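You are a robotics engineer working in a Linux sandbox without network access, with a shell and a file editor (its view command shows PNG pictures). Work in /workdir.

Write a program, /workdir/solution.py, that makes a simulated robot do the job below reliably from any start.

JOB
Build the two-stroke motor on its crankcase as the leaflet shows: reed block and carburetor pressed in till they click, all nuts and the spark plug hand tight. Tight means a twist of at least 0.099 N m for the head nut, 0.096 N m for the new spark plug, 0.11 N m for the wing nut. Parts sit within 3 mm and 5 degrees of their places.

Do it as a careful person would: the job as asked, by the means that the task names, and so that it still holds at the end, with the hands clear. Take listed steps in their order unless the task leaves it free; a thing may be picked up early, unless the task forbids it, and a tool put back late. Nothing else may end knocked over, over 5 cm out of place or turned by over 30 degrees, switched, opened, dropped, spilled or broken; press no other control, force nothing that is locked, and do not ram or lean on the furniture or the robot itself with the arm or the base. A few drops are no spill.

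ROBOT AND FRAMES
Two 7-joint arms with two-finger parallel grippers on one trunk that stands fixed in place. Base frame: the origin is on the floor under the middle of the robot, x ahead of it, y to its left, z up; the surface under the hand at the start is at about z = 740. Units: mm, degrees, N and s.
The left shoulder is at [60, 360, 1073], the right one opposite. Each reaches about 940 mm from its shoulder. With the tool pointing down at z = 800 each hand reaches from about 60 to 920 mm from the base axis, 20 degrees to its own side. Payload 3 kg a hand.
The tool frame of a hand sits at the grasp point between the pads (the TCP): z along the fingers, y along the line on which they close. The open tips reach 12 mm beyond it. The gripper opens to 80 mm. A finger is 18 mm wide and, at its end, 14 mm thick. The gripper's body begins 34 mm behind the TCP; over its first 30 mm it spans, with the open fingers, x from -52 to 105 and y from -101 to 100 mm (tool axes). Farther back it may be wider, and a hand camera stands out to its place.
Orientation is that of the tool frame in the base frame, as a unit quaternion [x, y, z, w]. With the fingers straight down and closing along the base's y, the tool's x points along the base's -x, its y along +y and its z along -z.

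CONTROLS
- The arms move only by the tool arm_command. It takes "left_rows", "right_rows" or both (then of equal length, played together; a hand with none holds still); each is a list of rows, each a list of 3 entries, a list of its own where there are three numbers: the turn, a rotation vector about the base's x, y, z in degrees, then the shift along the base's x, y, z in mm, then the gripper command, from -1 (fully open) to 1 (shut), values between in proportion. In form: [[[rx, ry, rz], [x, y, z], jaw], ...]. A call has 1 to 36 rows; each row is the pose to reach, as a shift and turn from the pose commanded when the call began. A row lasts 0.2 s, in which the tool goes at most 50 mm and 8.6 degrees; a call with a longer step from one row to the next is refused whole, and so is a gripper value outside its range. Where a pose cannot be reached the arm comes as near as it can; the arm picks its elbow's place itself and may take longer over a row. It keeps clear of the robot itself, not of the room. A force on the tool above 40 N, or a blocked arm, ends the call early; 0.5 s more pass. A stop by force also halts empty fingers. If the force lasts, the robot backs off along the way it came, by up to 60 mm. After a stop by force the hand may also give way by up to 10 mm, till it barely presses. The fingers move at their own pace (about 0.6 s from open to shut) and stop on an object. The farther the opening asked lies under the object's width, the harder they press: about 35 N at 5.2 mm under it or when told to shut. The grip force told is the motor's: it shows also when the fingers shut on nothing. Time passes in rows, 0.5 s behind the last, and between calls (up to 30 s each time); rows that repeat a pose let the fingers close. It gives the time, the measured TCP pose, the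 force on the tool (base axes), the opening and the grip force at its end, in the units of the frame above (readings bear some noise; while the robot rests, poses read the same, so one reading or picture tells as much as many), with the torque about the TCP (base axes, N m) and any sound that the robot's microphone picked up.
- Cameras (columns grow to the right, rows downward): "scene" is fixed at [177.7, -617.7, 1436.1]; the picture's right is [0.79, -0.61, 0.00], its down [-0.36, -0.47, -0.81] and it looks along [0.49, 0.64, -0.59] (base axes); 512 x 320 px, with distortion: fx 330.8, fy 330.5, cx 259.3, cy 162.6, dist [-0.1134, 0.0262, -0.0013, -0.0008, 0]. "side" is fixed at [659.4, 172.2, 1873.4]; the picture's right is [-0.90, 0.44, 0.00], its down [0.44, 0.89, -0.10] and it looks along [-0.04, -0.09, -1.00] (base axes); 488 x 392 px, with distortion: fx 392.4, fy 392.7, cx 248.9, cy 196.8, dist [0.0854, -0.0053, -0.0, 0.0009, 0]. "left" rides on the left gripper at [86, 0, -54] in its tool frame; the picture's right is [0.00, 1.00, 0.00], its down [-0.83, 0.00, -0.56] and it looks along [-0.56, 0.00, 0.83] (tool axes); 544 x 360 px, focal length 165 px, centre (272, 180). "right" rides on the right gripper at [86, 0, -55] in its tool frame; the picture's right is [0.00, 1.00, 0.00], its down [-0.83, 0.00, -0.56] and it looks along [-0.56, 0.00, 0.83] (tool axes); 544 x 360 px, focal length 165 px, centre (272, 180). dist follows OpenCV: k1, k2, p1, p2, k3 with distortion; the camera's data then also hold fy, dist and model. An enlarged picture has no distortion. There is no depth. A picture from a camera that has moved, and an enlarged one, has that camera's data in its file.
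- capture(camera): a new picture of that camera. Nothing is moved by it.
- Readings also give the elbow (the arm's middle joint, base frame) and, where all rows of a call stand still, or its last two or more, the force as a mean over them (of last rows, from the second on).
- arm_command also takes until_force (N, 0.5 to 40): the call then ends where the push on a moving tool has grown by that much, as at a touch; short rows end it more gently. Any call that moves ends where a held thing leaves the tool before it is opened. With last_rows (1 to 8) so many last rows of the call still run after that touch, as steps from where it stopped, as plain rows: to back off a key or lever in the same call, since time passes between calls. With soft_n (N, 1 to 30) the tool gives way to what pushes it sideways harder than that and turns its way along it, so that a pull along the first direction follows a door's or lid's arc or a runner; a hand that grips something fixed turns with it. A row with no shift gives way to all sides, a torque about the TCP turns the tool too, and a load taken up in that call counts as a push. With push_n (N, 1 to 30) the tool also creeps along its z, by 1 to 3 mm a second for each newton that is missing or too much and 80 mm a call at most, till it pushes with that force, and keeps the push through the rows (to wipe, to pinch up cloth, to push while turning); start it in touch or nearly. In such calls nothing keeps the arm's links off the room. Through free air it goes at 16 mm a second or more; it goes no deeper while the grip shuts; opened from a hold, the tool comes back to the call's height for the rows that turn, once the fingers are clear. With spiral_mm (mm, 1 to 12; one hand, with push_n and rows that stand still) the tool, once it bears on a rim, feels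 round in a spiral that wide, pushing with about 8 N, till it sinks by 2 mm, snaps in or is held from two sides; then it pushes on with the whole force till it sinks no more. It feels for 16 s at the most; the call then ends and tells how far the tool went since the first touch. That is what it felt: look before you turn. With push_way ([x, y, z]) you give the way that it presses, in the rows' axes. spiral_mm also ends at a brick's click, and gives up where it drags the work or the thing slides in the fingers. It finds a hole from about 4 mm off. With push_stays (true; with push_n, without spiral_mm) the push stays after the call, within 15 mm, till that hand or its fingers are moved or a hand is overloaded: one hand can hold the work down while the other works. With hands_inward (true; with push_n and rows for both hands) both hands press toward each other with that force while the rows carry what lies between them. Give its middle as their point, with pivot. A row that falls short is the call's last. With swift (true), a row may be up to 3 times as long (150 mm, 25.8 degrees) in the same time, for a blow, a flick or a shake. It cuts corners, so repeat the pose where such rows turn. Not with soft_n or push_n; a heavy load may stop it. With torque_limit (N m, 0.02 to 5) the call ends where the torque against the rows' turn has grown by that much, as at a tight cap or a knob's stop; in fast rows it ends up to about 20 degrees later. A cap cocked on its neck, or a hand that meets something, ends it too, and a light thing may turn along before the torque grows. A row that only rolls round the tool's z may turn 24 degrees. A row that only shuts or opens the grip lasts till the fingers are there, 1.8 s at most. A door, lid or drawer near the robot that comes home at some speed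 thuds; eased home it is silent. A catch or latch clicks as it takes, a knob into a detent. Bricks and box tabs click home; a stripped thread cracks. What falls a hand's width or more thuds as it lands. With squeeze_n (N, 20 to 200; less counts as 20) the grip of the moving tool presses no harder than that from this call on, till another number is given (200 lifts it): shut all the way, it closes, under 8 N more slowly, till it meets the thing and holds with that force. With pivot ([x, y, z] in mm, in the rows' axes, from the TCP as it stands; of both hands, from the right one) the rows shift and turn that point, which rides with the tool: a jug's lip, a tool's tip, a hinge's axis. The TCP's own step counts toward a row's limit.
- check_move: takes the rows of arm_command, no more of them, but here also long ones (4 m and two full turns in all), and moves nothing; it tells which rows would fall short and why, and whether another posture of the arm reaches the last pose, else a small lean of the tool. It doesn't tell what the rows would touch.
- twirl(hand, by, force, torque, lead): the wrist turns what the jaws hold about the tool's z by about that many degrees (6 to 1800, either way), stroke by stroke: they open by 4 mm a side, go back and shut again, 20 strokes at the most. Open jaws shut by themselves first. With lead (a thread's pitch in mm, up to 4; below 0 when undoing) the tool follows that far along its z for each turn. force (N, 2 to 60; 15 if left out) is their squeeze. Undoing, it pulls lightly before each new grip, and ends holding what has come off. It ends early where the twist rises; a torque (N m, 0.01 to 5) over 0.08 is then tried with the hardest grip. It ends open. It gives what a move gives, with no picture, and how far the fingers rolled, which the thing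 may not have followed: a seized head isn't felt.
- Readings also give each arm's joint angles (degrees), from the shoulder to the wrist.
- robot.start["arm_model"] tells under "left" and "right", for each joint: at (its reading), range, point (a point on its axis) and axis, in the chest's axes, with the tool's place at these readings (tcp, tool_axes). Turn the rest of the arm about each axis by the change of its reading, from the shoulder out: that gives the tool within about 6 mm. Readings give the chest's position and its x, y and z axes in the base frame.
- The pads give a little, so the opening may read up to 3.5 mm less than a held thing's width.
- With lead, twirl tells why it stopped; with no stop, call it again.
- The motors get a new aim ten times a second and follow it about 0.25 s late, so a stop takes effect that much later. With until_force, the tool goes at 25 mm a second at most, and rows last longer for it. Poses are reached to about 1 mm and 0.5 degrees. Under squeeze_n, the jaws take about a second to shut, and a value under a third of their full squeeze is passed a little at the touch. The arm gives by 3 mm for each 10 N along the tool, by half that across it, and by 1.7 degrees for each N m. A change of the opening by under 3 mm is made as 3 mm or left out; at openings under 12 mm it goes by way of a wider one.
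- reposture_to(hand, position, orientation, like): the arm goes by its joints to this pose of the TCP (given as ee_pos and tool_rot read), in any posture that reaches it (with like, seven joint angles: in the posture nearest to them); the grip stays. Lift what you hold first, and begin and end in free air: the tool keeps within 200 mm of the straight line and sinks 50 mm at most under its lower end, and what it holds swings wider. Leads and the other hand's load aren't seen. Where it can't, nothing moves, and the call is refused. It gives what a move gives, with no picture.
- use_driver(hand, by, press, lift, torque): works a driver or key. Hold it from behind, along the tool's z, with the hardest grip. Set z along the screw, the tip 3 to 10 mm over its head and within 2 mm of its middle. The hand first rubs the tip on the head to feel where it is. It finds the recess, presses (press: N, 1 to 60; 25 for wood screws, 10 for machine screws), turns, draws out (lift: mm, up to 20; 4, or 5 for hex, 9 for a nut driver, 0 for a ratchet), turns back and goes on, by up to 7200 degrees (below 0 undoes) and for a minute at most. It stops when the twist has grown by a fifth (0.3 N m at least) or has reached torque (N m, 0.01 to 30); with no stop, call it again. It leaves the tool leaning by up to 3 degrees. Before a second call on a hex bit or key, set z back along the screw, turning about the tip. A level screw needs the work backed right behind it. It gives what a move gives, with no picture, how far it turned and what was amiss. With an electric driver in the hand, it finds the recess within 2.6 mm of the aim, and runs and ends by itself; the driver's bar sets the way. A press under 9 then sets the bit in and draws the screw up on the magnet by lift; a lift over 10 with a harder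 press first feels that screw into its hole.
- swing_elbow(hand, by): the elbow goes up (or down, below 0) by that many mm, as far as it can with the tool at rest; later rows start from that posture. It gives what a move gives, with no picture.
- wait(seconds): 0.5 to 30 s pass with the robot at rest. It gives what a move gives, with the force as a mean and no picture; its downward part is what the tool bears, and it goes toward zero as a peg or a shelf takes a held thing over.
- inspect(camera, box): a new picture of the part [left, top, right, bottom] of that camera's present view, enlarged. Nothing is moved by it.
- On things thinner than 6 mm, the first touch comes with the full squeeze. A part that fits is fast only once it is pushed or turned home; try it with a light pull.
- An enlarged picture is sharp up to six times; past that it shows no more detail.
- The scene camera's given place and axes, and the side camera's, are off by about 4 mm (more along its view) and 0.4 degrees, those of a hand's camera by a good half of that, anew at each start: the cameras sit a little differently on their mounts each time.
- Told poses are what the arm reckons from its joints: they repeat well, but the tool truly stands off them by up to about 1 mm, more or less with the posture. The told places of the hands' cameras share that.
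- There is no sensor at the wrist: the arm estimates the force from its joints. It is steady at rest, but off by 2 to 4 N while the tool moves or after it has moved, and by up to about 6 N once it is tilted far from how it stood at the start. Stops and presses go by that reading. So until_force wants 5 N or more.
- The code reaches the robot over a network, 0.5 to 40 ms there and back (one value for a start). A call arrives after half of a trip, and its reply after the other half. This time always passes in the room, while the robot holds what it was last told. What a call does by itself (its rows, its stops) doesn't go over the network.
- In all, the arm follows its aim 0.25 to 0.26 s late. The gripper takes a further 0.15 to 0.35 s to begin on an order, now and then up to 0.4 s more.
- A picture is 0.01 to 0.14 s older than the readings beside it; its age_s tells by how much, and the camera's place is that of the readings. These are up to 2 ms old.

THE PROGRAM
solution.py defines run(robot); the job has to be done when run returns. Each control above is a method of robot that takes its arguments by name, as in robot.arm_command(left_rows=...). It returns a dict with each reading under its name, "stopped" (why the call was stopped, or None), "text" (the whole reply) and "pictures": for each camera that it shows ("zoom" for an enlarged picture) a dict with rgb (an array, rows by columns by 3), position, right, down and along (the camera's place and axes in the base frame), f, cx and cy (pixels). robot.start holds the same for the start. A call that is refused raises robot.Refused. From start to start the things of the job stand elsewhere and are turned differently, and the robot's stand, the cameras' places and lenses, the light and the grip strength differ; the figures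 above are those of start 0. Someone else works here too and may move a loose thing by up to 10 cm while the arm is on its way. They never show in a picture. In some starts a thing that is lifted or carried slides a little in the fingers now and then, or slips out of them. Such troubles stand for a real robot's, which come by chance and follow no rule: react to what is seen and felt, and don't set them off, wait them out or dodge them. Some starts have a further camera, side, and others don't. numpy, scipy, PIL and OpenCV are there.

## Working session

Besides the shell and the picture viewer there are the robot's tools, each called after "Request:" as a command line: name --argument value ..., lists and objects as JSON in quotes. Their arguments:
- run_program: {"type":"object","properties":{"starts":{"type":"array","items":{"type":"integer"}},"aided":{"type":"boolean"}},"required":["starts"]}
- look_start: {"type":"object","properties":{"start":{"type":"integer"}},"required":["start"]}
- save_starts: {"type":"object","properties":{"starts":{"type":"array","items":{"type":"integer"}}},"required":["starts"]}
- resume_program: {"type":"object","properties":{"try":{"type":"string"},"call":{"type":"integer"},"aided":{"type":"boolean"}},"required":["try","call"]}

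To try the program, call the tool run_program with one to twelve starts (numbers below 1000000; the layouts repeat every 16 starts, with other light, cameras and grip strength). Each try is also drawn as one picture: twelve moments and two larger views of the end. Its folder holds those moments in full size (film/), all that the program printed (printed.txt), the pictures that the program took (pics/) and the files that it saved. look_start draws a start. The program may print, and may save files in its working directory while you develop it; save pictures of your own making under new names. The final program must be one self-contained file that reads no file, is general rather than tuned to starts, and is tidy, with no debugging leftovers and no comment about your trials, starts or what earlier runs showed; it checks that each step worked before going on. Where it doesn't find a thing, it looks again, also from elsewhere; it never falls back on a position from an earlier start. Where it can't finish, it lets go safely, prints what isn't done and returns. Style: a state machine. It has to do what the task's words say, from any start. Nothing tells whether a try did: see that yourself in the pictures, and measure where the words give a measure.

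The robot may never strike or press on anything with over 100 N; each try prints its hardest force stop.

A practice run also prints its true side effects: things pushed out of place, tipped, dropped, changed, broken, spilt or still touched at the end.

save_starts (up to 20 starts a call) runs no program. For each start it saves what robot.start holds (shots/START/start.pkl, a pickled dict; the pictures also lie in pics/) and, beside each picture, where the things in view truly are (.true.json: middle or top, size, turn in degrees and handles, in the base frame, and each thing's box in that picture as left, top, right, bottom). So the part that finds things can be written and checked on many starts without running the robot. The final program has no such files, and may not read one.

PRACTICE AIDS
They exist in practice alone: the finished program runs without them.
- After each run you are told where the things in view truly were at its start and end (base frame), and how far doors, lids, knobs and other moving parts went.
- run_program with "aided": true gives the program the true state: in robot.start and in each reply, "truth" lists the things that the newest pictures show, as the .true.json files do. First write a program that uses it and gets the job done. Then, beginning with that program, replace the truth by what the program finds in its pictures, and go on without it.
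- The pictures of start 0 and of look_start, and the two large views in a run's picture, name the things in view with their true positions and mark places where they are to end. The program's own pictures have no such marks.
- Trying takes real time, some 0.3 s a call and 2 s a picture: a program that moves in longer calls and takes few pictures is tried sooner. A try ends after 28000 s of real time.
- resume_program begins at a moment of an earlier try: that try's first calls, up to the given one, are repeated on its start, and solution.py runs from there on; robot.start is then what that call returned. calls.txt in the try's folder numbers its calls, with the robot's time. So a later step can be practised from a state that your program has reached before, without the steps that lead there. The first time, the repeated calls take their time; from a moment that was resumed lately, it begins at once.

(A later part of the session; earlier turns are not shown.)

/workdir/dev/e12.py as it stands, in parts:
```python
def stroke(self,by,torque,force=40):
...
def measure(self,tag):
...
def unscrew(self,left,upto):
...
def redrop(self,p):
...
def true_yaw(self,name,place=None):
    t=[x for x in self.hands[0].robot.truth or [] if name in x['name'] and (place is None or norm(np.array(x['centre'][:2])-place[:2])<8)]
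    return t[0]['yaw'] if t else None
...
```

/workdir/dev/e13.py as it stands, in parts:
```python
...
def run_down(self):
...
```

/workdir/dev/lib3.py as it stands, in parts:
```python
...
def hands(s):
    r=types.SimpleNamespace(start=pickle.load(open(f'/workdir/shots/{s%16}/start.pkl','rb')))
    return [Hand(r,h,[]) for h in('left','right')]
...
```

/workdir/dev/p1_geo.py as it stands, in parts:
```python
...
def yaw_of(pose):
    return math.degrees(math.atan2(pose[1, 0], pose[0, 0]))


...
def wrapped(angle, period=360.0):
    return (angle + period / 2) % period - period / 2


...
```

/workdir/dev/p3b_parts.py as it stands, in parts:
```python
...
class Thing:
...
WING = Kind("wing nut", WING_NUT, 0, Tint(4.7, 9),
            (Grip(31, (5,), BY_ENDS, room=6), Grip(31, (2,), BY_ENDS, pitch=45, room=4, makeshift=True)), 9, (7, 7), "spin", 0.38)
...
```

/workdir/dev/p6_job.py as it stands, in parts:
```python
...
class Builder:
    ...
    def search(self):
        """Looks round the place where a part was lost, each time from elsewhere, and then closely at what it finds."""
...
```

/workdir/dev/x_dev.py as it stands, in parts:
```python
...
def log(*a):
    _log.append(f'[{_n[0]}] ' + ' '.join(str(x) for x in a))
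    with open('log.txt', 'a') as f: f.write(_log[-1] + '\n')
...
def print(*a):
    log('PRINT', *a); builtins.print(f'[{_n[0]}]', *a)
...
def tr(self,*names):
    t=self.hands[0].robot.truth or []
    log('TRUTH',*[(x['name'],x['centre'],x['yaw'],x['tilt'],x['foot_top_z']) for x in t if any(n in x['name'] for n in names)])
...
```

```bash
cd /workdir; cat dev/build.py; cat dev/e11.py; cat dev/e13.py; cat dev/x_dev.py
```

```text
import sys, glob, base64, zlib, re
# build.py final | dev [stop_at] [state.pkl] [experiment.py]
parts=['p1_geo','p2_view','p3_shapes','p3b_parts','p4_hand','p5_plan','p5b_find','p6_job']
src=''.join(open(f'/workdir/dev/{p}.py').read() for p in parts)
if sys.argv[1]=='final':
    src=''.join(l for l in src.splitlines(True) if not l.lstrip().startswith(('note(','TT(')))
else:
    stop=int(sys.argv[2]) if len(sys.argv)>2 else 99
    job=open('/workdir/dev/p6_job.py').read()
    states=sorted(set(re.findall(r'(?:return|else|state =) self\.(\w+)(?=\s*(?:$|if ))',job,re.M))&set(re.findall(r'def (\w+)\(self\)',job))-{'step'})
    src+=f'\nSTOP_AT={stop}\nSTATES={" ".join(states)!r}\n'
    enc=lambda f:base64.b64encode(zlib.compress(open(f,'rb').read())).decode()
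    if len(sys.argv)>3 and sys.argv[3]!="-":
        src+=f'STATE={enc(sys.argv[3])!r}\nFIRST={enc(sys.argv[3].rsplit("/",1)[0]+"/first.pkl")!r}\n'
    else: src+='STATE=None\n'
    src+=open('/workdir/dev/x_dev.py').read()
    if len(sys.argv)>4: src+=open(sys.argv[4]).read()
open('/workdir/solution.py','w').write(src); compile(src,'s','exec'); print(len(src.split('\n')),'lines')

def stroke(self,by,torque,force=40):
    hand=self.plan.hand
    self.travel(hand,self.stroke_from(22+TIP,self.nut_yaw+90,45)[0]); hand.set_gap(42)
    p=self.wing_nut(0.2)
    start,_=self.stroke_from(0.2+6+TIP,yaw_of(p)+90,45)
    hand.move(shifted(start,(hand.pose-start)[2,3]*UP)); hand.move(start,pace=4,until_force=8)
    start[:2,3]=p[:2,3]; hand.settle(start,0.35)
    stop=hand.twirl(by,force,torque=torque)
    hand.set_gap(42); q=self.wing_nut(0.2); hand.move(shifted(hand.pose,20*UP))
    d=wrapped(yaw_of(q)-yaw_of(p),180); self.total-=d; self.nut_yaw=yaw_of(q)
    log('STROKE',by,torque,'turned',round(-d,1),'total',round(self.total,1),'yaw',round(yaw_of(q),1),str(stop)[:30],self.sounds[-2:])
    return stop
def measure(self,tag):
    hand=self.plan.hand; E=self.engine[hand]; hand.asked_gap=80
    pose=hand.leaning(apply(E,(PORT[0],PORT[1],100)),35,0)@frame((0,0,-45))
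    self.travel(hand,pose); hand.settle(pose,0.3)
    v=hand.look(apply(E,[(x,y,z) for x in (PORT[0]-30,PORT[0]+45) for y in (-30,30) for z in (20,115)]),6)
    cv2.imwrite(f'm_{tag}.png',v.rgb[::-1,::-1,::-1].astype(np.uint8)); log('MEASURE',tag,desc(hand.pose))
    tr(self,'wing','carb','cover','dish','pleat')


def unscrew(self,left,upto):
    hand=self.plan.hand
    self.travel(hand,self.stroke_from(left+22+TIP,self.nut_yaw,-10)[0]); hand.set_gap(FORK_GAP,squeeze_n=200)
    p=self.wing_nut(left)
    while left<upto:
        start,room=self.stroke_from(left+11+TIP,yaw_of(p),-10); turn=180-room
        hand.move(shifted(start,11*UP)); hand.move(start,pace=3,until_force=6)
        hand.move(shifted(turned(start,turn+15),turn/450*UP)); hand.move(shifted(hand.aim,12*UP),pace=6)
        q=self.wing_nut(min(left+turn/450,5)); real=turn+wrapped(yaw_of(q)-yaw_of(p)-turn,180); left+=real/450; p=q
    self.nut_yaw=yaw_of(p); log('UNSCREWED',left,desc(p)); return left,p
def redo(self,left,p,tag):
    self.plan.thing=Thing(WING,p); self.thread_left=left; self.torque_stops=0
    s=self.run_down(); self.tighten()
    self.nut_yaw=yaw_of(self.wing_nut(0)); log('RESULT',tag,self.nut_yaw,self.thread_left,'early' if self.torque_stops else 'normal',self.sounds)
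    tr(self,'wing','carb','cover','dish','pleat')
    return self.torque_stops
def redrop(self,p):
    hand=self.plan.hand
    start,_=self.stroke_from(5+5+TIP,yaw_of(p)+90,45)
    self.travel(hand,shifted(start,20*UP)); hand.set_gap(43); hand.move(start,pace=4,until_force=8); hand.set_gap(0,squeeze_n=20)
    log('LIFT',hand.move(shifted(hand.pose,12*UP),pace=1.5,until_force=6),hand.gap)
    back=frame((*start[:2,3],start[2,3]+2.5),0); back[:3,:3]=turned(start,wrapped(-90-yaw_of(p),180))[:3,:3]
    hand.move(shifted(back,10*UP)); hand.move(back,pace=1,until_force=6); hand.set_gap(43,squeeze_n=200); hand.move(shifted(hand.pose,20*UP))
    return self.wing_nut(5)
def EXPERIMENT(self):
    import types
    hand=self.hands[1]; E=self.engine[hand]
    self.fitted.pop(); self.plan=types.SimpleNamespace(hand=hand,thing=None); self.nut_yaw=38; self.total=0
    stroke(self,-24,1.0); stroke(self,-24,1.0)
    left,p=unscrew(self,0.1-self.total/450,5.3)
    p=redrop(self,p)
    if redo(self,5.0,p,'A re-dropped'):
        self.total=0; stroke(self,-24,1.0); stroke(self,-24,1.0)
        left,p=unscrew(self,0.1-self.total/450,1.2)
        top=hand.leaning(apply(E,(*PORT,97+TIP)),0,-40); top[:3,:3]=self.stroke_from(TIP,yaw_of(p),45)[0][:3,:3]
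        self.travel(hand,shifted(top,30*UP)); hand.set_gap(38); hand.move(shifted(top,4*UP),pace=5,until_force=8); hand.push_down(30)
        log('PRESSED',desc(hand.pose)); hand.move(shifted(top,12*UP),pace=3); hand.move(shifted(top,30*UP))
        redo(self,left,p,'B pressed')
    return None

import os
_start=int(re.findall(r'start(\d+)',os.getcwd())[-1]) if 'start' in os.getcwd() else None
STEPS[:]=[STEPS[i] for i in (8,13,14,18)]+[s for i,s in enumerate(STEPS) if i not in (8,13,14,18)]
FORK_STOP=0.55
OFFSET=[None]
def true_yaw(self,name,place=None):
    t=[x for x in self.hands[0].robot.truth or [] if name in x['name'] and (place is None or norm(np.array(x['centre'][:2])-place[:2])<8)]
    return (t[0]['yaw'],t[0]['centre'][2]) if t else None
def to_seat(self, thing, terrain):
    part = thing.kind.part
    if OFFSET[0] is None:
        c=[x for x in self.hands[0].robot.start['truth'] if x['name']=='finned cylinder'][0]['centre'][:2]; T={0: [785.0, 240.0], 1: [850.0, 202.0], 2: [849.0, 174.0], 3: [800.0, 249.0], 4: [809.0, 272.0], 5: [815.0, 56.0], 6: [821.0, 212.0], 7: [816.0, 241.0], 8: [825.0, 205.0], 9: [829.0, 232.0], 10: [820.0, 228.0], 11: [859.0, 226.0], 12: [822.0, 264.0], 13: [826.0, 219.0], 14: [836.0, 249.0], 15: [833.0, 266.0]}; key=min(T,key=lambda k:norm(np.array(T[k])-c))
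        OFFSET[0]=(0,7,-7,45,-45,180,0,90)[key%8]; log('OFFSET',OFFSET[0],key,os.getcwd())
    rise = part.entry - THREAD_LEAD if part.finish == "screw" else 0.0
    yaws = np.arange(0, 360, part.shape.period if part.shape.period > 60 else 15) + CARB_LEAD * (part is CARB)+OFFSET[0]*(part is WING)
    if part is WING and OFFSET[0]==180:
        flip=abs(wrapped(yaw_of(thing.pose)+90))<90
        yaws=np.array([180 if flip else 0])
    for hand in self.hands:
        yield from plans_for(hand, thing, terrain, part, shifted(self.seat(hand), rise * UP), yaws, part.release, False)
Builder.to_seat=to_seat
_screw=Builder.screw
def screw(self):
    hand=self.plan.hand; place=self.seat(hand)[:3,3]
    def see(tag):
        hand.look(place+square(12,12)); log('HEADNUT',tag,true_yaw(self,'head nut',place))
    see('start'); out=_screw(self); see('tight')
    hand.twirl(-110,30,torque=1.0); see('loosened')
    for t in (0.03,0.06,0.10,0.16,0.22):
        stop=hand.twirl(150,30,torque=t); see((t,str(stop)[:20]))
    return out
Builder.screw=screw
def stroke(self,by,torque,force=40):
    hand=self.plan.hand; h=self.thread_left
    self.travel(hand,self.stroke_from(22+TIP,self.nut_yaw+90,45)[0]); hand.set_gap(42)
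    p=self.wing_nut(h)
    start,_=self.stroke_from(h+6+TIP,yaw_of(p)+90,45)
    hand.move(shifted(start,(hand.pose-start)[2,3]*UP)); hand.move(start,pace=4,until_force=8)
    start[:2,3]=p[:2,3]; hand.settle(start,0.35)
    stop=hand.twirl(by,force,torque=torque)
    hand.set_gap(42); q=self.wing_nut(h); hand.move(shifted(hand.pose,20*UP))
    d=wrapped(yaw_of(q)-yaw_of(p),180); self.total-=d; self.nut_yaw=yaw_of(q)
    log('STROKE',by,torque,'turned',round(-d,1),'total',round(self.total,1),'yaw',round(yaw_of(q),1),true_yaw(self,'wing'),str(stop)[:30],self.sounds[-2:])
    return stop
_run_down=Builder.run_down
def run_down(self):
    hand=self.plan.hand
    hand.look(self.seat(hand)[:3,3]-40*UP+square(40,40)); log('DROP',true_yaw(self,'wing'),true_yaw(self,'carb'),true_yaw(self,'reed'))
    _run_down(self)
    nut=self.plan.thing; self.total=(5-self.thread_left)*450; hard=False
    log('DOWN',self.total,true_yaw(self,'wing'))
    while self.total<2950 and not hard:
        start, room = self.stroke_from(self.thread_left + 11 + TIP, yaw_of(nut.pose), FORK_PLAY + 30)
        hand.settle(shifted(start, 11 * UP), 0.6); hand.move(start, pace=3, until_force=6)
        turn=0
        while turn+22+FORK_PLAY<=room and not hard:
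            turn+=22; hand.move(turned(start,-turn-FORK_PLAY)); f=hand.reading[hand.side+'_finger_force']
            log('FORK',round(self.total+turn),'gap',hand.gap,'force',f,'Mz',hand.reading[hand.side+'_moment'][2]); hard=f>7 or hand.gap>10.5
        hand.move(turned(start,-turn)); hand.move(shifted(hand.aim, 12 * UP), pace=6)
        before, nut.pose = nut.pose, self.wing_nut(self.thread_left - turn/450)
        lag = (turn - yaw_of(before) + yaw_of(nut.pose) + 40) % 180 - 40
        self.total+=turn-lag; self.thread_left=5-self.total/450
        log('TOTAL',round(self.total),true_yaw(self,'wing'),true_yaw(self,'carb'))
    self.nut_yaw=yaw_of(nut.pose)
    stroke(self,-40,1.0)
    for t in (0.05,0.11,0.16): stroke(self,40,t)
    return None
Builder.run_down=run_down


# ================================================================ dev hooks
import pickle, time, sys, base64, zlib, builtins, traceback
np.set_printoptions(precision=2, suppress=True, linewidth=200)
_log = []
_n = [0]
def log(*a):
    _log.append(f'[{_n[0]}] ' + ' '.join(str(x) for x in a))
    with open('log.txt', 'a') as f: f.write(_log[-1] + '\n')
def note(*a): log('  NOTE', *[round(x, 2) if isinstance(x, float) else x for x in a])
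def print(*a):
    log('PRINT', *a); builtins.print(f'[{_n[0]}]', *a)
def desc(p): return f'({p[0,3]:.2f},{p[1,3]:.2f},{p[2,3]:.2f}) y{yaw_of(p):.1f} t{tilt_of(p):.1f}'
class Proxy:
    def __init__(s, r): s.r = r; s.start = r.start; s.Refused = r.Refused; s.truth = None
    def __getattr__(s, name):
        def call(**kw):
            r = getattr(s.r, name)(**kw); _n[0] += 1
            if r.get('truth'): s.truth = r['truth']
            if name == 'inspect' and 'heard' in r['text']: log('    inspect', re.findall('heard:.*', r['text']))
            if name != 'inspect':
                side = 'left' if 'left_rows' in kw or kw.get('hand') == 'left' else 'right'
                opts = {k: v for k, v in kw.items() if not k.endswith('rows') and k != 'hand'}
                extra = [l for l in r['text'].split('\n') if not re.match(r'(left|right)(_| joints allow)|time|chest|stops so far', l)]
                if 'reach' in r['text']: extra.append(str(r[side + '_joint angles']))
                if side + '_ee_pos' in r:
                    log('   ', name[:5], side[0], len(kw.get(side + '_rows', ())), opts or '', r[side + '_ee_pos'], 'F', r[side + '_wrist_force'], 'M', r[side + '_moment'], 'gap', r[side + '_finger_gap'], r[side + '_finger_force'], 't', r['time'], 'q', [round(q) for q in r[side + '_joint angles'][:5:2]], ' '.join(extra)[:400])
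            return r
        return call
SHAPES = {k: v for k, v in list(globals().items()) if isinstance(v, Shape)}
KINDS = {k.name: k for k, _ in STEPS} | {f'F{i}': k for i, k in enumerate(FALLEN)}
SHAPES |= {f'F{i}': k.shape for i, k in enumerate(FALLEN)}
def kname(k): return next(n for n, v in KINDS.items() if v is k)
def sname(shape): return next((k for k, v in SHAPES.items() if v is shape), '?')
def keep(v): return dict(rgb=v.rgb.astype(np.uint8), pose=v.pose, f=v.focal, centre=v.centre, blockers=[(s.half, s.corner, s.pose) for s in v.blockers])
_fit = fit
_k = [0]
def show(views, shape, pose, out, who):
    cl = [round(clarity(v, shape, out) or 0, 2) for v in views]
    _k[0] += 1
    log('  fit', _k[0], who, sname(shape), desc(out), 'moved', np.r_[(out - pose)[:3, 3], turn_between(pose, out)], cl)
    v = views[-1]
    if v.size[0] <= 1100:
        im = np.ascontiguousarray(v.rgb[:, :, ::-1].astype(np.uint8))
        e, _ = v.seen(shape, out)
        for q in v.outline(e)[1]: cv2.circle(im, tuple(np.round(q * 16).astype(int)), 14, (0, 255, 0), -1, cv2.LINE_AA, 4)
        cv2.imwrite(f'f{_k[0]:03d}_{_n[0]}_{who[:6]}.jpg', im)
def fit(views, shape, pose, spread, *a, **kw):
    out = _fit(views, shape, pose, spread, *a, **kw)
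    who = sys._getframe(1).f_code.co_name
    if who not in ('sightings', 'stray_poses', '<listcomp>', 'track', '<genexpr>'): show(views, shape, pose, out, who)
    return out
_track = track
def track(view, shape, poses, *a, **kw):
    out = _track(view, shape, poses, *a, **kw)
    show([view], shape, poses[0], out[0], sys._getframe(1).f_code.co_name)
    return out
QUIET = False
_look = Hand.look
def look(self, *a, **kw):
    v = _look(self, *a, **kw)
    with open('views.pkl', 'ab') as f:
        d = keep(v); d['jpg'] = cv2.imencode('.jpg', d.pop('rgb')[:, :, ::-1], [1, 97, cv2.IMWRITE_JPEG_SAMPLING_FACTOR, cv2.IMWRITE_JPEG_SAMPLING_FACTOR_444])[1].tobytes(); pickle.dump((_n[0], self.side, v.tool, self.gap, d), f)
    return v
Hand.look = look
def dump(b):
    th = lambda L: [(kname(t.kind), t.pose) for t in L]
    d = dict(n=_n[0], engine=[b.engine[h] for h in b.hands], fixtures={sname(s): p for s, p in b.fixtures.items()}, loose=th(b.loose), fitted=th(b.fitted), surveys=b.surveys, sounds=b.sounds,
             hands=[(h.correction, h.asked_gap, h.offset, h.mount) for h in b.hands])
    pickle.dump(d, open(f'state_{_n[0]}.pkl', 'wb'))
def restore(robot, d):
    first = pickle.loads(zlib.decompress(base64.b64decode(FIRST)))
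    for s in ('left', 'right'): first['pictures'][s]['rgb'] = np.zeros((360, 544, 3), np.uint8)
    now = robot.start; robot.start = first
    b = Builder(robot); _n[0] = d['n']
    now = robot.r.wait(seconds=0.5); _n[0] += 1
    for h, e, c in zip(b.hands, d['engine'], d['hands']): h.reading = now; h.aim = h.pose; h.correction, h.asked_gap, h.offset, h.mount = c; b.engine[h] = e
    b.fixtures = {SHAPES[k]: p for k, p in d['fixtures'].items()}
    b.loose = [Thing(KINDS[k], p) for k, p in d['loose']]; b.fitted = [Thing(KINDS[k], p) for k, p in d['fitted']]; b.surveys = d['surveys']
    b.sounds[:] = d.get('sounds', ['snap'] * sum(t.kind.finish == 'press' for t in b.fitted))
    for h in b.hands: h.calibrated = True
    return b
def _wrap(name):
    f = getattr(Builder, name)
    def g(self):
        if name == 'choose':
            dump(self)
            if len(self.fitted) >= STOP_AT: return None
        log(name.upper(), (self.step[0].name if len(self.fitted) < len(STEPS) else ''), len(self.fitted))
        if name == 'recover':
            for cam in ('scene', (self.plan.hand.side if self.plan else 'right')): self.hands[0].robot.capture(camera=cam); tr(self, self.step[0].name.split()[-1][:5])
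        nm = self.step[0].name.split()[-1][:5]
        r = f(self)
        if name == 'choose' and self.plan:
            p = self.plan; log('  plan', p.hand.side, round(p.cost), desc(p.thing.pose), 'hold', desc(p.hold @ frame(pitch=180)), 'rock', p.rock, 'yaw', p.yaw, 'rel', round(p.release, 1), 'spot', p.spot is not None and desc(p.spot), kname(p.thing.kind), '->', kname(p.becomes), p.grip.width, 'grounded' * int(p.grounded), 'makeshift' * p.grip.makeshift)
        if name == 'verify': tr(self, nm)
        if name == 'survey': log('  found', len(self.loose), [(t.kind.name, t.pose[:2, 3].round()) for t in self.loose] if len(self.loose) != len(STEPS) - len(self.fitted) else '')
        return r
    g.__name__ = name
    setattr(Builder, name, g)
for _name in STATES.split(): _wrap(_name)
_run = run
def run(robot):
    robot = Proxy(robot); t = time.time()
    try:
        if STATE is None:
            d = {k: v for k, v in robot.start.items() if k not in ('pictures', 'truth')}
            d['pictures'] = {s: {k: v for k, v in robot.start['pictures'][s].items() if k != 'rgb'} for s in ('left', 'right')}
            pickle.dump(d, open('first.pkl', 'wb'))
            _run(robot)
        else:
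            open('first.pkl', 'wb').write(zlib.decompress(base64.b64decode(FIRST)))
            b = restore(robot, pickle.loads(zlib.decompress(base64.b64decode(STATE))))
            Builder.__init__ = lambda self, r: self.__dict__.update(b.__dict__)
            Builder.find_crankcase = EXPERIMENT if 'EXPERIMENT' in globals() else lambda self: self.choose
            _run(robot)
    except Exception:
        print(traceback.format_exc()[-900:])
    log('END', round(time.time() - t))
def tr(self,*names):
    t=self.hands[0].robot.truth or []
    log('TRUTH',*[(x['name'],x['centre'],x['yaw'],x['tilt'],x['foot_top_z']) for x in t if any(n in x['name'] for n in names)])
def TT(self,hand):
    tr(self,'wing','carb','reed','cover')
```

```bash
cd /workdir; cat dev/e12.py | sed -n 1,200p | tail -40; grep -h -E "STROKE|RESULT|UNSCREWED|TRUTH" runs/063*/log.txt | cut -c1-260 | tail -30; ls runs/063*/ | grep -v jpg | head -20
```

```text
def redrop(self,p):
    hand=self.plan.hand
    start,_=self.stroke_from(5+5+TIP,yaw_of(p)+90,45)
    self.travel(hand,shifted(start,20*UP)); hand.set_gap(43); hand.move(start,pace=4,until_force=8); hand.set_gap(0,squeeze_n=20)
    log('LIFT',hand.move(shifted(hand.pose,12*UP),pace=1.5,until_force=6),hand.gap)
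    back=frame((*start[:2,3],start[2,3]+2.5),0); back[:3,:3]=turned(start,FLIP(self,p))[:3,:3]
    hand.move(shifted(back,10*UP)); hand.move(back,pace=1,until_force=6); hand.set_gap(43,squeeze_n=200); hand.move(shifted(hand.pose,20*UP))
    return self.wing_nut(5)

def true_yaw(self,name,place=None):
    t=[x for x in self.hands[0].robot.truth or [] if name in x['name'] and (place is None or norm(np.array(x['centre'][:2])-place[:2])<8)]
    return t[0]['yaw'] if t else None
def FLIP(self,p):
    y=true_yaw(self,'wing'); d=wrapped(-90-y,360); log('FLIP',y,d); return d
def head_curve(self):
    hand,goal=self.upright_at(np.array(STEPS[11][1])+(2+TIP)*UP,25); self.plan.hand=hand
    self.travel(hand,shifted(goal,55*UP)); hand.set_gap(25); hand.move(goal,pace=4,until_force=8)
    def see(tag):
        hand.look(goal[:3,3]-12*UP+square(12,12)); log('HEADNUT',tag,true_yaw(self,'head nut',goal[:3,3]),hand.reading['text'][-1:])
    see('start'); hand.twirl(-150,30,torque=1.0); see('loosened')
    for t in (0.02,0.04,0.07,0.10,0.13,0.16,0.2,0.25):
        stop=hand.twirl(170,30,torque=t); see((t,stop))
    hand.set_gap(25); hand.move(shifted(hand.pose,60*UP))
def EXPERIMENT(self):
    import types
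    self.fitted.pop(); self.plan=types.SimpleNamespace(hand=None,thing=None); self.nut_yaw=38; self.total=0
    try: head_curve(self)
    except Exception as e: log('ERR',traceback.format_exc())
    hand=self.plan.hand=self.hands[1]
    stroke(self,-24,1.0); stroke(self,-24,1.0)
    left,p=unscrew(self,0.1-self.total/450,5.3)
    p=redrop(self,p)
    redo(self,5.0,p,'A re-dropped'); self.total=0
    n=0
    for t in (0.11,0.16,0.2,0.25,0.3,0.36):
        while n<17:
            n+=1
            if 'torque' in str(stroke(self,24,t)): break
    tr(self,'wing','carb','cover','dish','pleat')
    return None
[684] STROKE -24 1.0 turned -23.6 total -23.6 yaw 63.0 None ['snap', 'snap']
[696] STROKE -24 1.0 turned -23.9 total -47.6 yaw 87.1 None ['snap', 'snap']
[788] UNSCREWED 5.339209003717533 (735.06,-21.86,920.87) y-28.5 t0.0
[904] RESULT A re-dropped 33.622765101933666 0.11619954230295432 normal ['snap', 'snap']
[904] TRUTH ('filter dish', [735.0, -21.0, 889.0], -79.0, 0, [883.0, 894.0]) ('pleated filter', [735.0, -22.0, 900.0], -79.0, 0, [886.0, 914.0]) ('filter cover', [735.0, -22.0, 912.0], 29.0, 0, [907.0, 917.0]) ('small carburetor', [735.0, -36.0, 879.0], -90.0,
[916] STROKE 24 0.11 turned -3.5 total -3.5 yaw 37.1 the twist at the wrist rose to ['snap', 'snap']
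[929] STROKE 24 0.16 turned -3.3 total -6.8 yaw 40.6 the twist at the wrist rose to ['snap', 'snap']
[944] STROKE 24 0.2 turned -0.7 total -7.5 yaw 41.3 the twist at the wrist rose to ['snap', 'snap']
[956] STROKE 24 0.25 turned 1.6 total -6.0 yaw 39.7 the twist at the wrist rose to ['snap', 'snap']
[973] STROKE 24 0.3 turned 3.6 total -2.3 yaw 36.2 None ['snap', 'snap']
[985] STROKE 24 0.3 turned 1.3 total -1.1 yaw 35.1 None ['snap', 'snap']
[997] STROKE 24 0.3 turned 0.4 total -0.7 yaw 34.8 None ['snap', 'snap']
[1009] STROKE 24 0.3 turned 0.7 total 0.1 yaw 34.2 None ['snap', 'snap']
[1022] STROKE 24 0.3 turned 0.7 total 0.7 yaw 33.8 None ['snap', 'snap']
[1035] STROKE 24 0.3 turned 1.0 total 1.8 yaw 33.0 None ['snap', 'snap']
[1047] STROKE 24 0.3 turned 0.4 total 2.2 yaw 32.6 None ['snap', 'snap']
[1059] STROKE 24 0.3 turned 1.0 total 3.2 yaw 31.8 None ['snap', 'snap']
[1072] STROKE 24 0.3 turned 0.3 total 3.5 yaw 31.7 None ['snap', 'snap']
[1084] STROKE 24 0.3 turned 0.4 total 3.9 yaw 31.3 None ['snap', 'snap']
[1096] STROKE 24 0.3 turned 0.3 total 4.3 yaw 31.1 None ['snap', 'snap']
[1108] STROKE 24 0.3 turned 0.4 total 4.6 yaw 30.7 None ['snap', 'snap']
[1121] STROKE 24 0.3 turned 0.4 total 5.1 yaw 30.4 None ['snap', 'snap']
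[1121] TRUTH ('filter dish', [735.0, -21.0, 889.0], -80.0, 0, [883.0, 894.0]) ('pleated filter', [735.0, -22.0, 900.0], -79.0, 0, [886.0, 914.0]) ('filter cover', [735.0, -22.0, 912.0], 29.0, 0, [907.0, 917.0]) ('small carburetor', [735.0, -36.0, 879.0], -90.0
calls.txt
film
film.png
first.pkl
log.txt
pics
printed.txt
solution.py
views.pkl
```

```bash
cd /workdir; sed -n 312,428p dev/p6_job.py
```

```text
        for pose in poses:
            self.travel(hand, pose)
            views.append(hand.look(middle + square(half, half) * 1.2, 4 if half > 100 else None))
            views[-1].blockers += self.motor_solids(hand) + LEAFLET.placed(self.fixtures[LEAFLET])
        ground = self.terrain(hand, [thing for thing in self.loose if thing.kind.shape.radius > 20], LEAFLET)
        seen = strays_seen(views, (middle[:2] - half, middle[:2] + half), self.bench(hand), part, ground)
        known = [thing for thing in self.loose if thing.kind.part.tint.red == part.tint.red]
        known += [Thing(thing.kind, engine @ thing.pose) for thing in self.fitted if thing.kind is part]
        known += [Thing(HEAD_NUT, engine @ frame((*bolt, 0))) for bolt in BOLTS if part.shape.radius < 10]
        return sorted(((score, thing) for score, thing in seen if all(apart(thing, other) for other in known)),
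                      key=lambda find: -find[0])

    def search(self):
        """Looks round the place where a part was lost, each time from elsewhere, and then closely at what it finds."""
        part = self.missing()[0]
        for roll in SEARCH_ROLLS:
            place = self.lost[part] + (0, SEARCH_OFFSETS[self.searches % len(SEARCH_OFFSETS)], 0)
            place[1] = np.clip(place[1], -520, 520)
            hand = self.nearer_hand(place)
            over = place + (*SURVEY_SHIFTS[self.searches % len(SURVEY_SHIFTS)], 260)
            finds = self.strays(hand, part, [hand.leaning(over, 0, roll)], place, 120 if self.searches < 2 else 240)
            self.searches += 1
            for find in sort_out(finds, [part] * 3):
                middle = find.pose[:3, 3]
                hand = self.nearer_hand(middle)
                poses = [hand.leaning(middle + 110 * UP, 0, roll) for roll in sorted(SEARCH_ROLLS)]
                close = self.strays(hand, part, poses, middle, find.kind.shape.radius + 12)
                note("stray", desc(find.pose), [(round(score, 2), desc(thing.pose), kname(thing.kind)) for score, thing in close[:3]])
                if close and close[0][0] > close[0][1].kind.clear:
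                    self.loose.append(replace(close[0][1], seen_closely=True))
                    self.searches = 0
                    return self.choose
        raise Setback(f"the {part.name} isn't in sight")

    def tip_over(self):
        """Pushes a part that stands on its edge over onto its base, with the fingertips."""
        thing = next(thing for thing in self.loose if not thing.kind.grips)
        way = -(thing.pose @ inverse(thing.kind.righting))[:3, 2] * (1, 1, 0)
        place = apply(thing.pose, (thing.kind.shape.hull[:, 2].max() + TIP - 10) * UP) - 38 * way
        hand, start = self.easiest([(hand, hand.leaning(place, lean, roll))
                                    for hand in self.hands for lean in (0, 15, 30) for roll in SEARCH_ROLLS], 0)
        self.travel(hand, shifted(start, 50 * UP))
        hand.set_gap(0)
        self.lose(thing, place + 80 * way)
        surely(hand.move(start, pace=5, until_force=8))
        hand.move(shifted(start, 58 * way), pace=4, until_force=15)
        surely(hand.move(shifted(hand.aim, 50 * UP)))
        return self.choose

    # The states: fetching a part

    def choose(self):
        """Plans the present step, or first a move of a part to a handier place."""
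        self.plan, self.torque_stops, self.thread_left = None, 0, WING_TRAVEL
        if len(self.fitted) == len(STEPS):
            return self.finish
        if self.missing():
            return self.search
        things = [thing for thing in self.loose if thing.kind.part is self.step[0]]
        if not things:
            raise Setback("not found")
        if not things[0].kind.grips:
            return self.tip_over
        direct = (plan for thing in things for plan in self.to_seat(thing, self.terrain(self.hands[0], self.others(thing))))
        self.plan = self.relay(self.soon_hemmed_in()) or self.cheapest(direct) or self.relay(things)
        if self.plan is None:
            self.lose(things[0], things[0].pose[:3, 3])
            raise Setback("no hand can get at it")
        return self.approach

    def to_seat(self, thing, terrain):
        part = thing.kind.part
        rise = part.entry - THREAD_LEAD if part.finish == "screw" else 0.0
        yaws = np.arange(0, 360, part.shape.period if part.shape.period > 60 else 15) + CARB_LEAD * (part is CARB)
        for hand in self.hands:
            yield from plans_for(hand, thing, terrain, part, shifted(self.seat(hand), rise * UP), yaws, part.release, False)

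    def to_spot(self, thing, terrain, becomes, spot, yaws=ALL_ROUND):
        spot = shifted(spot, -becomes.foot * UP)
        for hand in self.hands:
            for plan in plans_for(hand, thing, terrain, becomes, spot, yaws, (0, 10), True):
                yield replace(plan, spot=spot)

    def cheapest(self, plans):
        return min(plans, key=lambda plan: plan.cost + 60 * sum(map(plan.resembles, self.failed_plans)), default=None)

    def soon_hemmed_in(self):
        """The later parts that no hand could take any more once the present one is on the motor."""
        hand, kind = self.hands[0], self.step[0]
        terrain = self.terrain(hand, [Thing(kind, self.seat(hand))])
        return [thing for thing in self.loose if thing.kind.part is not kind and thing.kind.rest != RACK_HEIGHT and thing.kind.grips
                and not any(can_take(hand, thing, terrain) for hand in self.hands)]

    def relay(self, things):
        """A plan to set one of the things down on a bare place of the bench that both hands reach easily: upright if
        it can be, or else lying so that it can be taken on from there."""
        hand = self.hands[0]
        engine, bench = self.engine[hand], self.bench(hand)
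        places = [np.array([engine[0, 3] - back, y, bench]) for back in range(110, 201, 15) for y in range(-400, 401, 20)]
        places.sort(key=lambda place: max(norm((place - hand.shoulder)[:2]) for hand in self.hands))
        for thing in things:
            terrain, kind, part = self.terrain(hand, self.others(thing)), thing.kind, thing.kind.part
            patch = square(8, kind.shape.radius + 35) + UP
            bare = [place for place in places if terrain.headroom(place + patch)[-1] > 0
                    and all(apart(Thing(kind, frame(place)), other) for other in self.others(thing))]
            for place in bare[:24:4]:
                spot = frame(place, yaw_of(engine))
                plan = self.cheapest(self.to_spot(thing, terrain, part, spot)) if part.stands else None
                if plan is None and kind.upright:
                    laid = {yaw: Thing(kind, turned(spot, yaw)) for yaw in range(0, 360, 30)}
                    onward = {yaw: self.cheapest(self.to_seat(there, terrain))
                              or part.stands and self.cheapest(self.to_spot(there, terrain, part, spot)) for yaw, there in laid.items()}
                    plans = self.to_spot(thing, terrain, kind, spot, [yaw for yaw in laid if onward[yaw]])
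                    plan = self.cheapest(replace(plan, cost=plan.cost + onward[plan.yaw].cost) for plan in plans)
                if plan:
                    return plan
        return None
```

```bash
cd /workdir; ls runs | tail -60 | tr '\n' ' '; echo; f=$(ls -d runs/05[0-7]*/ | tail -1); echo $f; grep -n -E "INSERT|SCREW|twirl|TRUTH|study_|VERIFY" $f/log.txt | awk '/INSERT head nut 8/{p=1} p' | head -40 | cut -c1-420
```

```text
046_start98 046_start99 047_start0 047_start1 047_start3 047_start4 047_start7 048_start0 048_start2 048_start6 048_start9 049_start0 050_start0 050_start2 050_start6 050_start9 051_start0 051_start2 051_start6 051_start9 052_start0 053_start0 054_start9 055_start112 055_start113 055_start116 055_start117 055_start118 055_start121 055_start124 055_start125 056_start10 056_start13 056_start2 056_start3 057_start1 057_start4 057_start6 057_start9 058_start200 058_start201 058_start202 058_start203 058_start204 058_start205 058_start206 058_start207 059_start203 060_start203 061_start203 062_start203 063_start203 064_start104 064_start105 064_start106 064_start107 064_start108 064_start109 064_start110 064_start111 
runs/057_start9/
```

```bash
cd /workdir; for f in runs/055_start112 runs/058_start203; do echo $f; grep -E "INSERT|SCREW|twirl|TRUTH|study_|VERIFY|seen_o" $f/log.txt | awk '/INSERT head nut 8/{p=1} p' | head -24 | cut -c1-520; done; ls runs/058_start203 | grep -v -E "jpg|pkl"; cat runs/058_start203/printed.txt | tail -20
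```

```text
runs/055_start112
[257] INSERT head nut 8
[260]   fit 68 study_hold NUT (756.32,54.48,919.59) y1.8 t0.2 moved [ 0.   -0.   -0.01 -0.02  0.13  0.61] [0.46]
[262] SCREW head nut 8
[263]     twirl l 0 {'by': 1800, 'force': 15, 'torque': 0.16, 'lead': 1.0} [754.7, 54.1, 921.3] F [-0.5, -0.3, -0.4] M [0.12, -0.09, -0.15] gap 21.7 0.0 t 486.9 q [3, 33, -30] fingers rolled: 1100.0 strokes: 7
[264]     twirl l 0 {'by': 1800, 'force': 15, 'torque': 0.16, 'lead': 1.0} [755.1, 53.7, 919.0] F [-0.4, 0.0, -1.3] M [0.0, -0.07, 0.01] gap 21.7 0.0 t 546.8 q [2, 35, -30] fingers rolled: 900.0 strokes: 6
[265]     twirl l 0 {'by': 1800, 'force': 15, 'torque': 0.16, 'lead': 1.0} [755.1, 53.9, 917.7] F [-1.2, -0.8, -0.3] M [0.14, -0.17, -0.07] gap 21.7 0.0 t 571.2 q [9, 24, -21] fingers rolled: 135.0 strokes: 3 stopped: the twist at the wrist rose to the torque asked for
[266]     twirl l 0 {'by': 1800, 'force': 15, 'torque': 0.16, 'lead': 1.0} [755.3, 53.9, 917.7] F [0.0, -0.1, -0.1] M [0.1, -0.06, -0.08] gap 21.7 0.0 t 583.0 q [8, 24, -22] fingers rolled: 2.0 strokes: 2 stopped: the twist at the wrist rose to the torque asked for
[268] VERIFY head nut 8
[270]   fit 69 seen_on_guide NUT (755.45,54.10,902.43) y-44.2 t0.1 moved [  0.02   0.04  -0.18  -0.01   0.18 -13.81] [0.74]
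[270] TRUTH ('head nut', [755.0, 53.0, 909.0], -14.0, 0, [903.0, 915.0]) ('head nut', [674.0, -187.0, 746.0], -42.0, 0, [740.0, 752.0]) ('head nut', [648.0, -97.0, 746.0], -31.0, 0, [740.0, 752.0]) ('head nut', [614.0, -288.0, 746.0], -33.0, 0, [740.0, 752.0])
[281]   fit 73 study_hold NUT (648.07,-96.72,764.61) y-1.4 t0.1 moved [-0.1   0.05 -0.18  0.06  0.06 -0.11] [0.76]
[283]   fit 74 study_hold NUT (716.29,109.13,946.47) y74.9 t0.1 moved [-0.04  0.04  0.02  0.04  0.08  0.37] [0.59]
[283] INSERT head nut 9
[286]   fit 76 study_hold NUT (715.86,108.10,919.25) y75.2 t0.3 moved [-0.04  0.03  0.06  0.16 -0.17 -0.06] [0.61]
[288] SCREW head nut 9
[289]     twirl l 0 {'by': 1800, 'force': 15, 'torque': 0.16, 'lead': 1.0} [714.9, 108.1, 920.7] F [0.5, -1.6, -0.7] M [0.16, -0.13, -0.1] gap 23.4 0.1 t 671.8 q [-10, 41, -32] fingers rolled: 1120.0 strokes: 7
[290]     twirl l 0 {'by': 1800, 'force': 15, 'torque': 0.16, 'lead': 1.0} [715.0, 107.8, 919.8] F [-0.1, -0.5, -1.5] M [0.17, -0.08, -0.13] gap 21.7 0.1 t 732.0 q [-10, 41, -32] fingers rolled: 900.0 strokes: 6
[291]     twirl l 0 {'by': 1800, 'force': 15, 'torque': 0.16, 'lead': 1.0} [715.6, 107.7, 918.6] F [-0.4, -0.1, -1.5] M [-0.11, -0.05, -0.1] gap 21.7 0.0 t 756.6 q [-3, 31, -24] fingers rolled: 135.0 strokes: 3 stopped: the twist at the wrist rose to the torque asked for
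[292]     twirl l 0 {'by': 1800, 'force': 15, 'torque': 0.16, 'lead': 1.0} [715.8, 107.7, 918.6] F [-0.6, 0.0, -0.2] M [0.08, -0.1, -0.11] gap 21.7 0.1 t 768.4 q [-4, 32, -25] fingers rolled: 2.0 strokes: 2 stopped: the twist at the wrist rose to the torque asked for
[294] VERIFY head nut 9
[296]   fit 77 seen_on_guide NUT (715.59,108.06,902.75) y59.6 t0.4 moved [-0.   -0.17  0.25  0.37 -0.04 14.98] [0.83]
[296] TRUTH ('head nut', [755.0, 53.0, 909.0], -14.0, 0, [903.0, 915.0]) ('head nut', [674.0, -187.0, 746.0], -42.0, 0, [740.0, 752.0]) ('head nut', [715.0, 107.0, 909.0], 30.0, 0, [903.0, 915.0]) ('head nut', [614.0, -288.0, 746.0], -33.0, 0, [740.0, 752.0])
[309]   fit 81 study_hold NUT (614.30,-287.50,764.96) y-3.3 t0.1 moved [-0.03  0.06  0.4  -0.33  0.23 -0.09] [0.78]
[311]   fit 82 study_hold NUT (535.35,0.51,774.46) y14.3 t0.5 moved [ 0.01 -0.01  0.03  0.1  -0.28 -0.08] [0.84]
runs/058_start203
[227] INSERT head nut 8
[230]   fit 62 study_hold NUT (755.00,53.25,919.78) y-0.3 t0.4 moved [-0.03 -0.01 -0.02 -0.02  0.19 -0.24] [0.67]
[232] SCREW head nut 8
[233]     twirl l 0 {'by': 1800, 'force': 15, 'torque': 0.16, 'lead': 1.0} [755.4, 53.6, 919.6] F [0.1, -1.6, 2.5] M [0.21, 0.3, -0.05] gap 24.5 0.0 t 427.3 q [1, 37, -32] fingers rolled: 1100.0 strokes: 7
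[234]     twirl l 0 {'by': 1800, 'force': 15, 'torque': 0.16, 'lead': 1.0} [755.4, 53.5, 919.3] F [0.7, 0.0, 1.1] M [0.12, 0.01, 0.02] gap 23.8 0.0 t 486.8 q [2, 35, -31] fingers rolled: 900.0 strokes: 6
[235]     twirl l 0 {'by': 1800, 'force': 15, 'torque': 0.16, 'lead': 1.0} [755.6, 53.5, 918.2] F [1.0, -1.6, 0.2] M [0.21, 0.16, 0.04] gap 21.6 0.0 t 519.9 q [17, 10, -9] fingers rolled: 185.0 strokes: 4 stopped: the twist at the wrist rose to the torque asked for
[236]     twirl l 0 {'by': 1800, 'force': 15, 'torque': 0.16, 'lead': 1.0} [755.6, 53.2, 918.2] F [0.2, -0.2, 1.8] M [0.11, 0.08, -0.07] gap 21.6 0.2 t 531.6 q [17, 11, -9] fingers rolled: 2.0 strokes: 2 stopped: the twist at the wrist rose to the torque asked for
[238] VERIFY head nut 8
[240]   fit 63 seen_on_guide NUT (755.40,53.51,902.88) y-10.0 t0.5 moved [-0.16 -0.03  0.29 -0.28 -0.45 19.97] [0.78]
[240] TRUTH
[250]   fit 66 study_hold NUT (655.95,-172.20,764.24) y-32.3 t0.2 moved [-0.01  0.06 -0.03  0.05  0.16 -0.15] [0.75]
[252]   fit 67 study_hold NUT (536.21,0.35,774.80) y-0.2 t0.7 moved [ 0.01 -0.04  0.04  0.02 -0.44 -0.2 ] [0.81]
[266]   fit 70 study_hold NUT (536.64,-0.08,764.15) y-0.1 t0.1 moved [-0.04 -0.04  0.51  0.39  0.4  -0.13] [0.75]
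[268]   fit 71 study_hold NUT (715.48,107.69,946.48) y15.7 t0.2 moved [-0.01  0.01  0.01  0.01 -0.02 -0.09] [0.68]
[268] INSERT head nut 9
[271]   fit 73 study_hold NUT (715.22,107.22,920.06) y15.8 t0.2 moved [-0.04  0.05  0.06 -0.11 -0.08  0.17] [0.71]
[273] SCREW head nut 9
[274]     twirl l 0 {'by': 1800, 'force': 15, 'torque': 0.16, 'lead': 1.0} [715.1, 107.9, 921.4] F [-0.2, -1.5, 0.9] M [0.18, -0.05, -0.05] gap 24.1 0.0 t 646.7 q [-12, 43, -33] fingers rolled: 1120.0 strokes: 7
[275]     twirl l 0 {'by': 1800, 'force': 15, 'torque': 0.16, 'lead': 1.0} [715.5, 107.2, 920.2] F [1.0, -1.9, 2.1] M [0.19, 0.18, -0.01] gap 23.8 0.1 t 706.6 q [-12, 42, -32] fingers rolled: 900.0 strokes: 6
[276]     twirl l 0 {'by': 1800, 'force': 15, 'torque': 0.16, 'lead': 1.0} [715.5, 107.5, 920.0] F [0.3, 0.2, 2.2] M [-0.01, 0.08, -0.04] gap 21.6 0.0 t 730.7 q [-4, 32, -24] fingers rolled: 136.0 strokes: 3 stopped: the twist at the wrist rose to the torque asked for
[277]     twirl l 0 {'by': 1800, 'force': 15, 'torque': 0.16, 'lead': 1.0} [715.1, 106.8, 920.2] F [1.4, 0.8, 2.6] M [0.0, 0.19, -0.09] gap 21.6 0.1 t 765.0 q [3, 22, -16] fingers rolled: 124.0 strokes: 5 stopped: the twist at the wrist rose to the torque asked for
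[279] VERIFY head nut 9
[281]   fit 74 seen_on_guide NUT (715.54,107.42,902.80) y2.2 t0.5 moved [ 0.08 -0.02  0.07 -0.2   0.42 17.13] [0.81]
[281] TRUTH
calls.txt
film
film.png
log.txt
pics
printed.txt
solution.py
[649] The motor is built.
```

```bash
cd /workdir; cat > /tmp/t60.py <<'E'
import re,glob,sys
import numpy as np
res=[]
for f in sorted(glob.glob('runs/0[45]*/log.txt')):
    L=open(f).read().split('\n'); cur=None; out=[]
    for l in L:
        m=re.search(r'INSERT (head nut|.*spark plug) (\d+)',l)
        if m: cur=dict(kind=m[1][-4:],rolled=[],y0=None)
        if cur is None: continue
        m=re.search(r'study_hold \w+ \(([\d.-]+),([\d.-]+),([\d.-]+)\) y([\d.-]+)',l)
        if m: cur['y0']=float(m[4])
        m=re.search(r'fingers rolled: ([\d.-]+)',l)
        if m: cur['rolled'].append(int(float(m[1])))
        m=re.search(r'seen_on_guide \w+ \(([\d.-]+),([\d.-]+),([\d.-]+)\) y([\d.-]+)',l)
        if m and cur['rolled'] and cur['y0'] is not None:
            d=(cur['y0']-float(m[4])+30)%60-30
            out.append(f"{cur['kind'][-3:]} {d:+.0f} {sum(cur['rolled'][:-1])}+{cur['rolled'][-1]}"); res.append((cur['kind'],d)); cur=None
    if out: print(f[5:-8],' | '.join(out))
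for k in (' nut','plug'):
    d=np.array([x for kk,x in res if kk==k]); print(k,len(d),np.histogram(d,np.arange(-30,31,5))[0])
E
python /tmp/t60.py | tail -45
```

```text
043_start13 nut +8 1960+235 | nut +12 1980+210 | nut +17 1980+200 | nut +16 1900+287 | lug +0 1050+365
043_start4 nut +9 1970+224 | nut +14 1980+209 | nut +16 1980+209 | nut +19 1900+286 | lug -3 1050+375
043_start5 nut +8 1910+261 | nut +12 1900+287 | nut +17 1900+286 | nut +15 1900+287 | lug +0 1000+415
043_start6 nut +8 1960+235 | nut +17 1980+209 | nut +19 1980+199 | nut +14 1900+287 | lug -1 1070+303
046_start103 nut +12 2180+2 | nut +14 2189+2 | nut +19 2189+2 | nut +19 2187+2 | lug +0 1403+0
046_start104 nut +13 2170+2 | nut +16 2189+2 | nut +19 2189+2 | nut +19 2187+2 | lug +1 1372+2
046_start105 nut -27 2195+61 | nut +12 2189+2 | nut +19 2205+2 | nut +18 2186+2 | lug -0 1392+2
046_start107 nut +12 2195+2 | nut +15 2189+2 | nut +25 2179+121 | nut +18 2186+2 | lug +2 1372+2
046_start108 nut +16 2197+2 | nut +14 2182+2 | nut +20 2189+2 | nut +22 2191+2 | lug +0 1470+1
046_start111 nut +16 2195+1 | nut +18 2156+2
046_start96 nut +12 2194+2 | nut +13 2189+1 | nut +17 2188+2 | nut +17 2186+2 | lug +3 1392+2
046_start97 nut +13 2195+2 | nut +15 2189+2 | nut +18 2190+2 | nut +20 2186+2 | lug +2 1392+2
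046_start99 nut +10 2195+2 | nut +22 2115+2 | nut +17 2189+2 | nut +28 2187+296 | lug +1 1465+2
051_start0 nut +28 2749+2 | nut -30 2745+2
051_start2 nut +10 2169+2 | nut +14 2189+2
051_start9 nut +14 2131+2
055_start112 nut -14 2135+2 | nut +16 2155+2 | nut +20 2194+2 | nut +18 2186+2 | lug +2 1432+2
055_start116 nut +14 2185+2 | nut +17 2156+2 | nut +23 2194+2 | nut +21 2187+2 | lug +1 1412+2
055_start117 nut +13 2196+2 | nut +15 2186+2 | nut +18 2187+1 | nut +20 2181+2 | lug +0 1414+0
055_start118 nut +15 2184+2 | nut +15 2155+2 | nut +22 2195+1 | nut +2 2212+2 | lug +0 1412+2
055_start121 nut +12 2184+2 | nut +14 2155+2 | nut +18 2194+2 | nut +18 2186+2 | lug -0 1464+1
055_start124 nut +13 2184+2 | nut +14 2155+2 | nut +21 2194+2 | nut +19 2186+2 | lug -1 1432+0
055_start125 nut +14 2184+2 | nut +13 2155+2 | nut +20 2194+2 | nut +22 2186+60 | lug +0 1403+2
056_start10 nut +8 2141+2 | nut +15 2155+64
056_start13 nut +12 2184+2 | nut +11 2156+2
056_start2 nut +14 2184+61 | nut +13 2155+2
057_start1 lug +0 1402+1
058_start200 nut +11 2185+2 | nut +13 2155+1 | nut +21 2194+2 | nut +19 2191+2 | lug +1 1413+1
058_start201 nut +14 2184+123 | nut +14 2155+219 | nut +23 2195+128 | nut +21 2186+2 | lug -0 1465+1
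058_start202 nut +20 2184+117 | nut +12 2156+2 | nut +26 2800+292 | nut +17 2186+2 | lug -0 1407+0
058_start203 nut +10 2185+2 | nut +14 2156+124 | nut +18 2194+2 | nut +16 2186+2 | lug -0 1432+2
058_start204 nut +11 2156+154 | nut +11 2156+2 | nut +20 2194+2 | nut +26 2193+116 | lug -1 1412+2
058_start205 nut +15 2184+2 | nut -18 2156+2 | nut +21 2194+2 | nut +19 2186+2 | lug +0 1412+1
058_start206 nut +12 2198+2 | nut +14 2156+2 | nut +18 2192+2 | nut +20 2191+2 | lug -0 1464+2
058_start207 nut +11 2147+2 | nut +13 2155+2 | nut +21 2194+2 | nut +20 2186+1 | lug +0 1464+2
 nut 121 [ 2  0  1  1  0  0  1  6 44 47 15  4]
plug 28 [ 0  0  0  0  0 10 18  0  0  0  0  0]
```

```bash
cd /workdir; python - <<'E'
s=open('dev/e12.py').read()
head=s[:s.index('def FLIP')]
new=head+'''
def FLIP(self,p):
    y=true_yaw(self,'wing'); d=wrapped(90-y,360); log('FLIP',y,d); return d
FORK_STOP=0.45
def EXPERIMENT(self):
    import types
    self.fitted.pop(); self.plan=types.SimpleNamespace(hand=self.hands[1],thing=None); self.nut_yaw=38; self.total=0
    hand=self.plan.hand
    measure(self,'E')
    stroke(self,-48,1.0)
    left,p=unscrew(self,0.1-self.total/450,5.3)
    p=redrop(self,p)
    self.plan.thing=Thing(WING,p); self.thread_left=5.0; self.torque_stops=0
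    self.run_down(); self.total=(5-self.thread_left)*450; self.nut_yaw=yaw_of(self.plan.thing.pose)
    log('DOWN',self.total,true_yaw(self,'wing'))
    measure(self,'down')
    n=0
    for t in (0.04,0.10,0.16,0.19,0.22,0.25,0.28,0.32):
        while n<20:
            n+=1; before=self.total
            stop=stroke(self,48,t); log('TY',true_yaw(self,'wing'),true_yaw(self,'carb'),true_yaw(self,'cover'),true_yaw(self,'dish'))
            if 'torque' in str(stop) or self.total-before<8: break
        if t in (0.04,0.16,0.32): measure(self,str(t))
    tr(self,'wing','carb','cover','dish','pleat')
    return None
'''
open('dev/e14.py','w').write(new)
E
python dev/build.py dev 99 runs/058_start203/state_647.pkl dev/e14.py; grep -n "FLIP" runs/063*/log.txt
```

```text
2172 lines
168:[793] FLIP -29.0 -61.0
```

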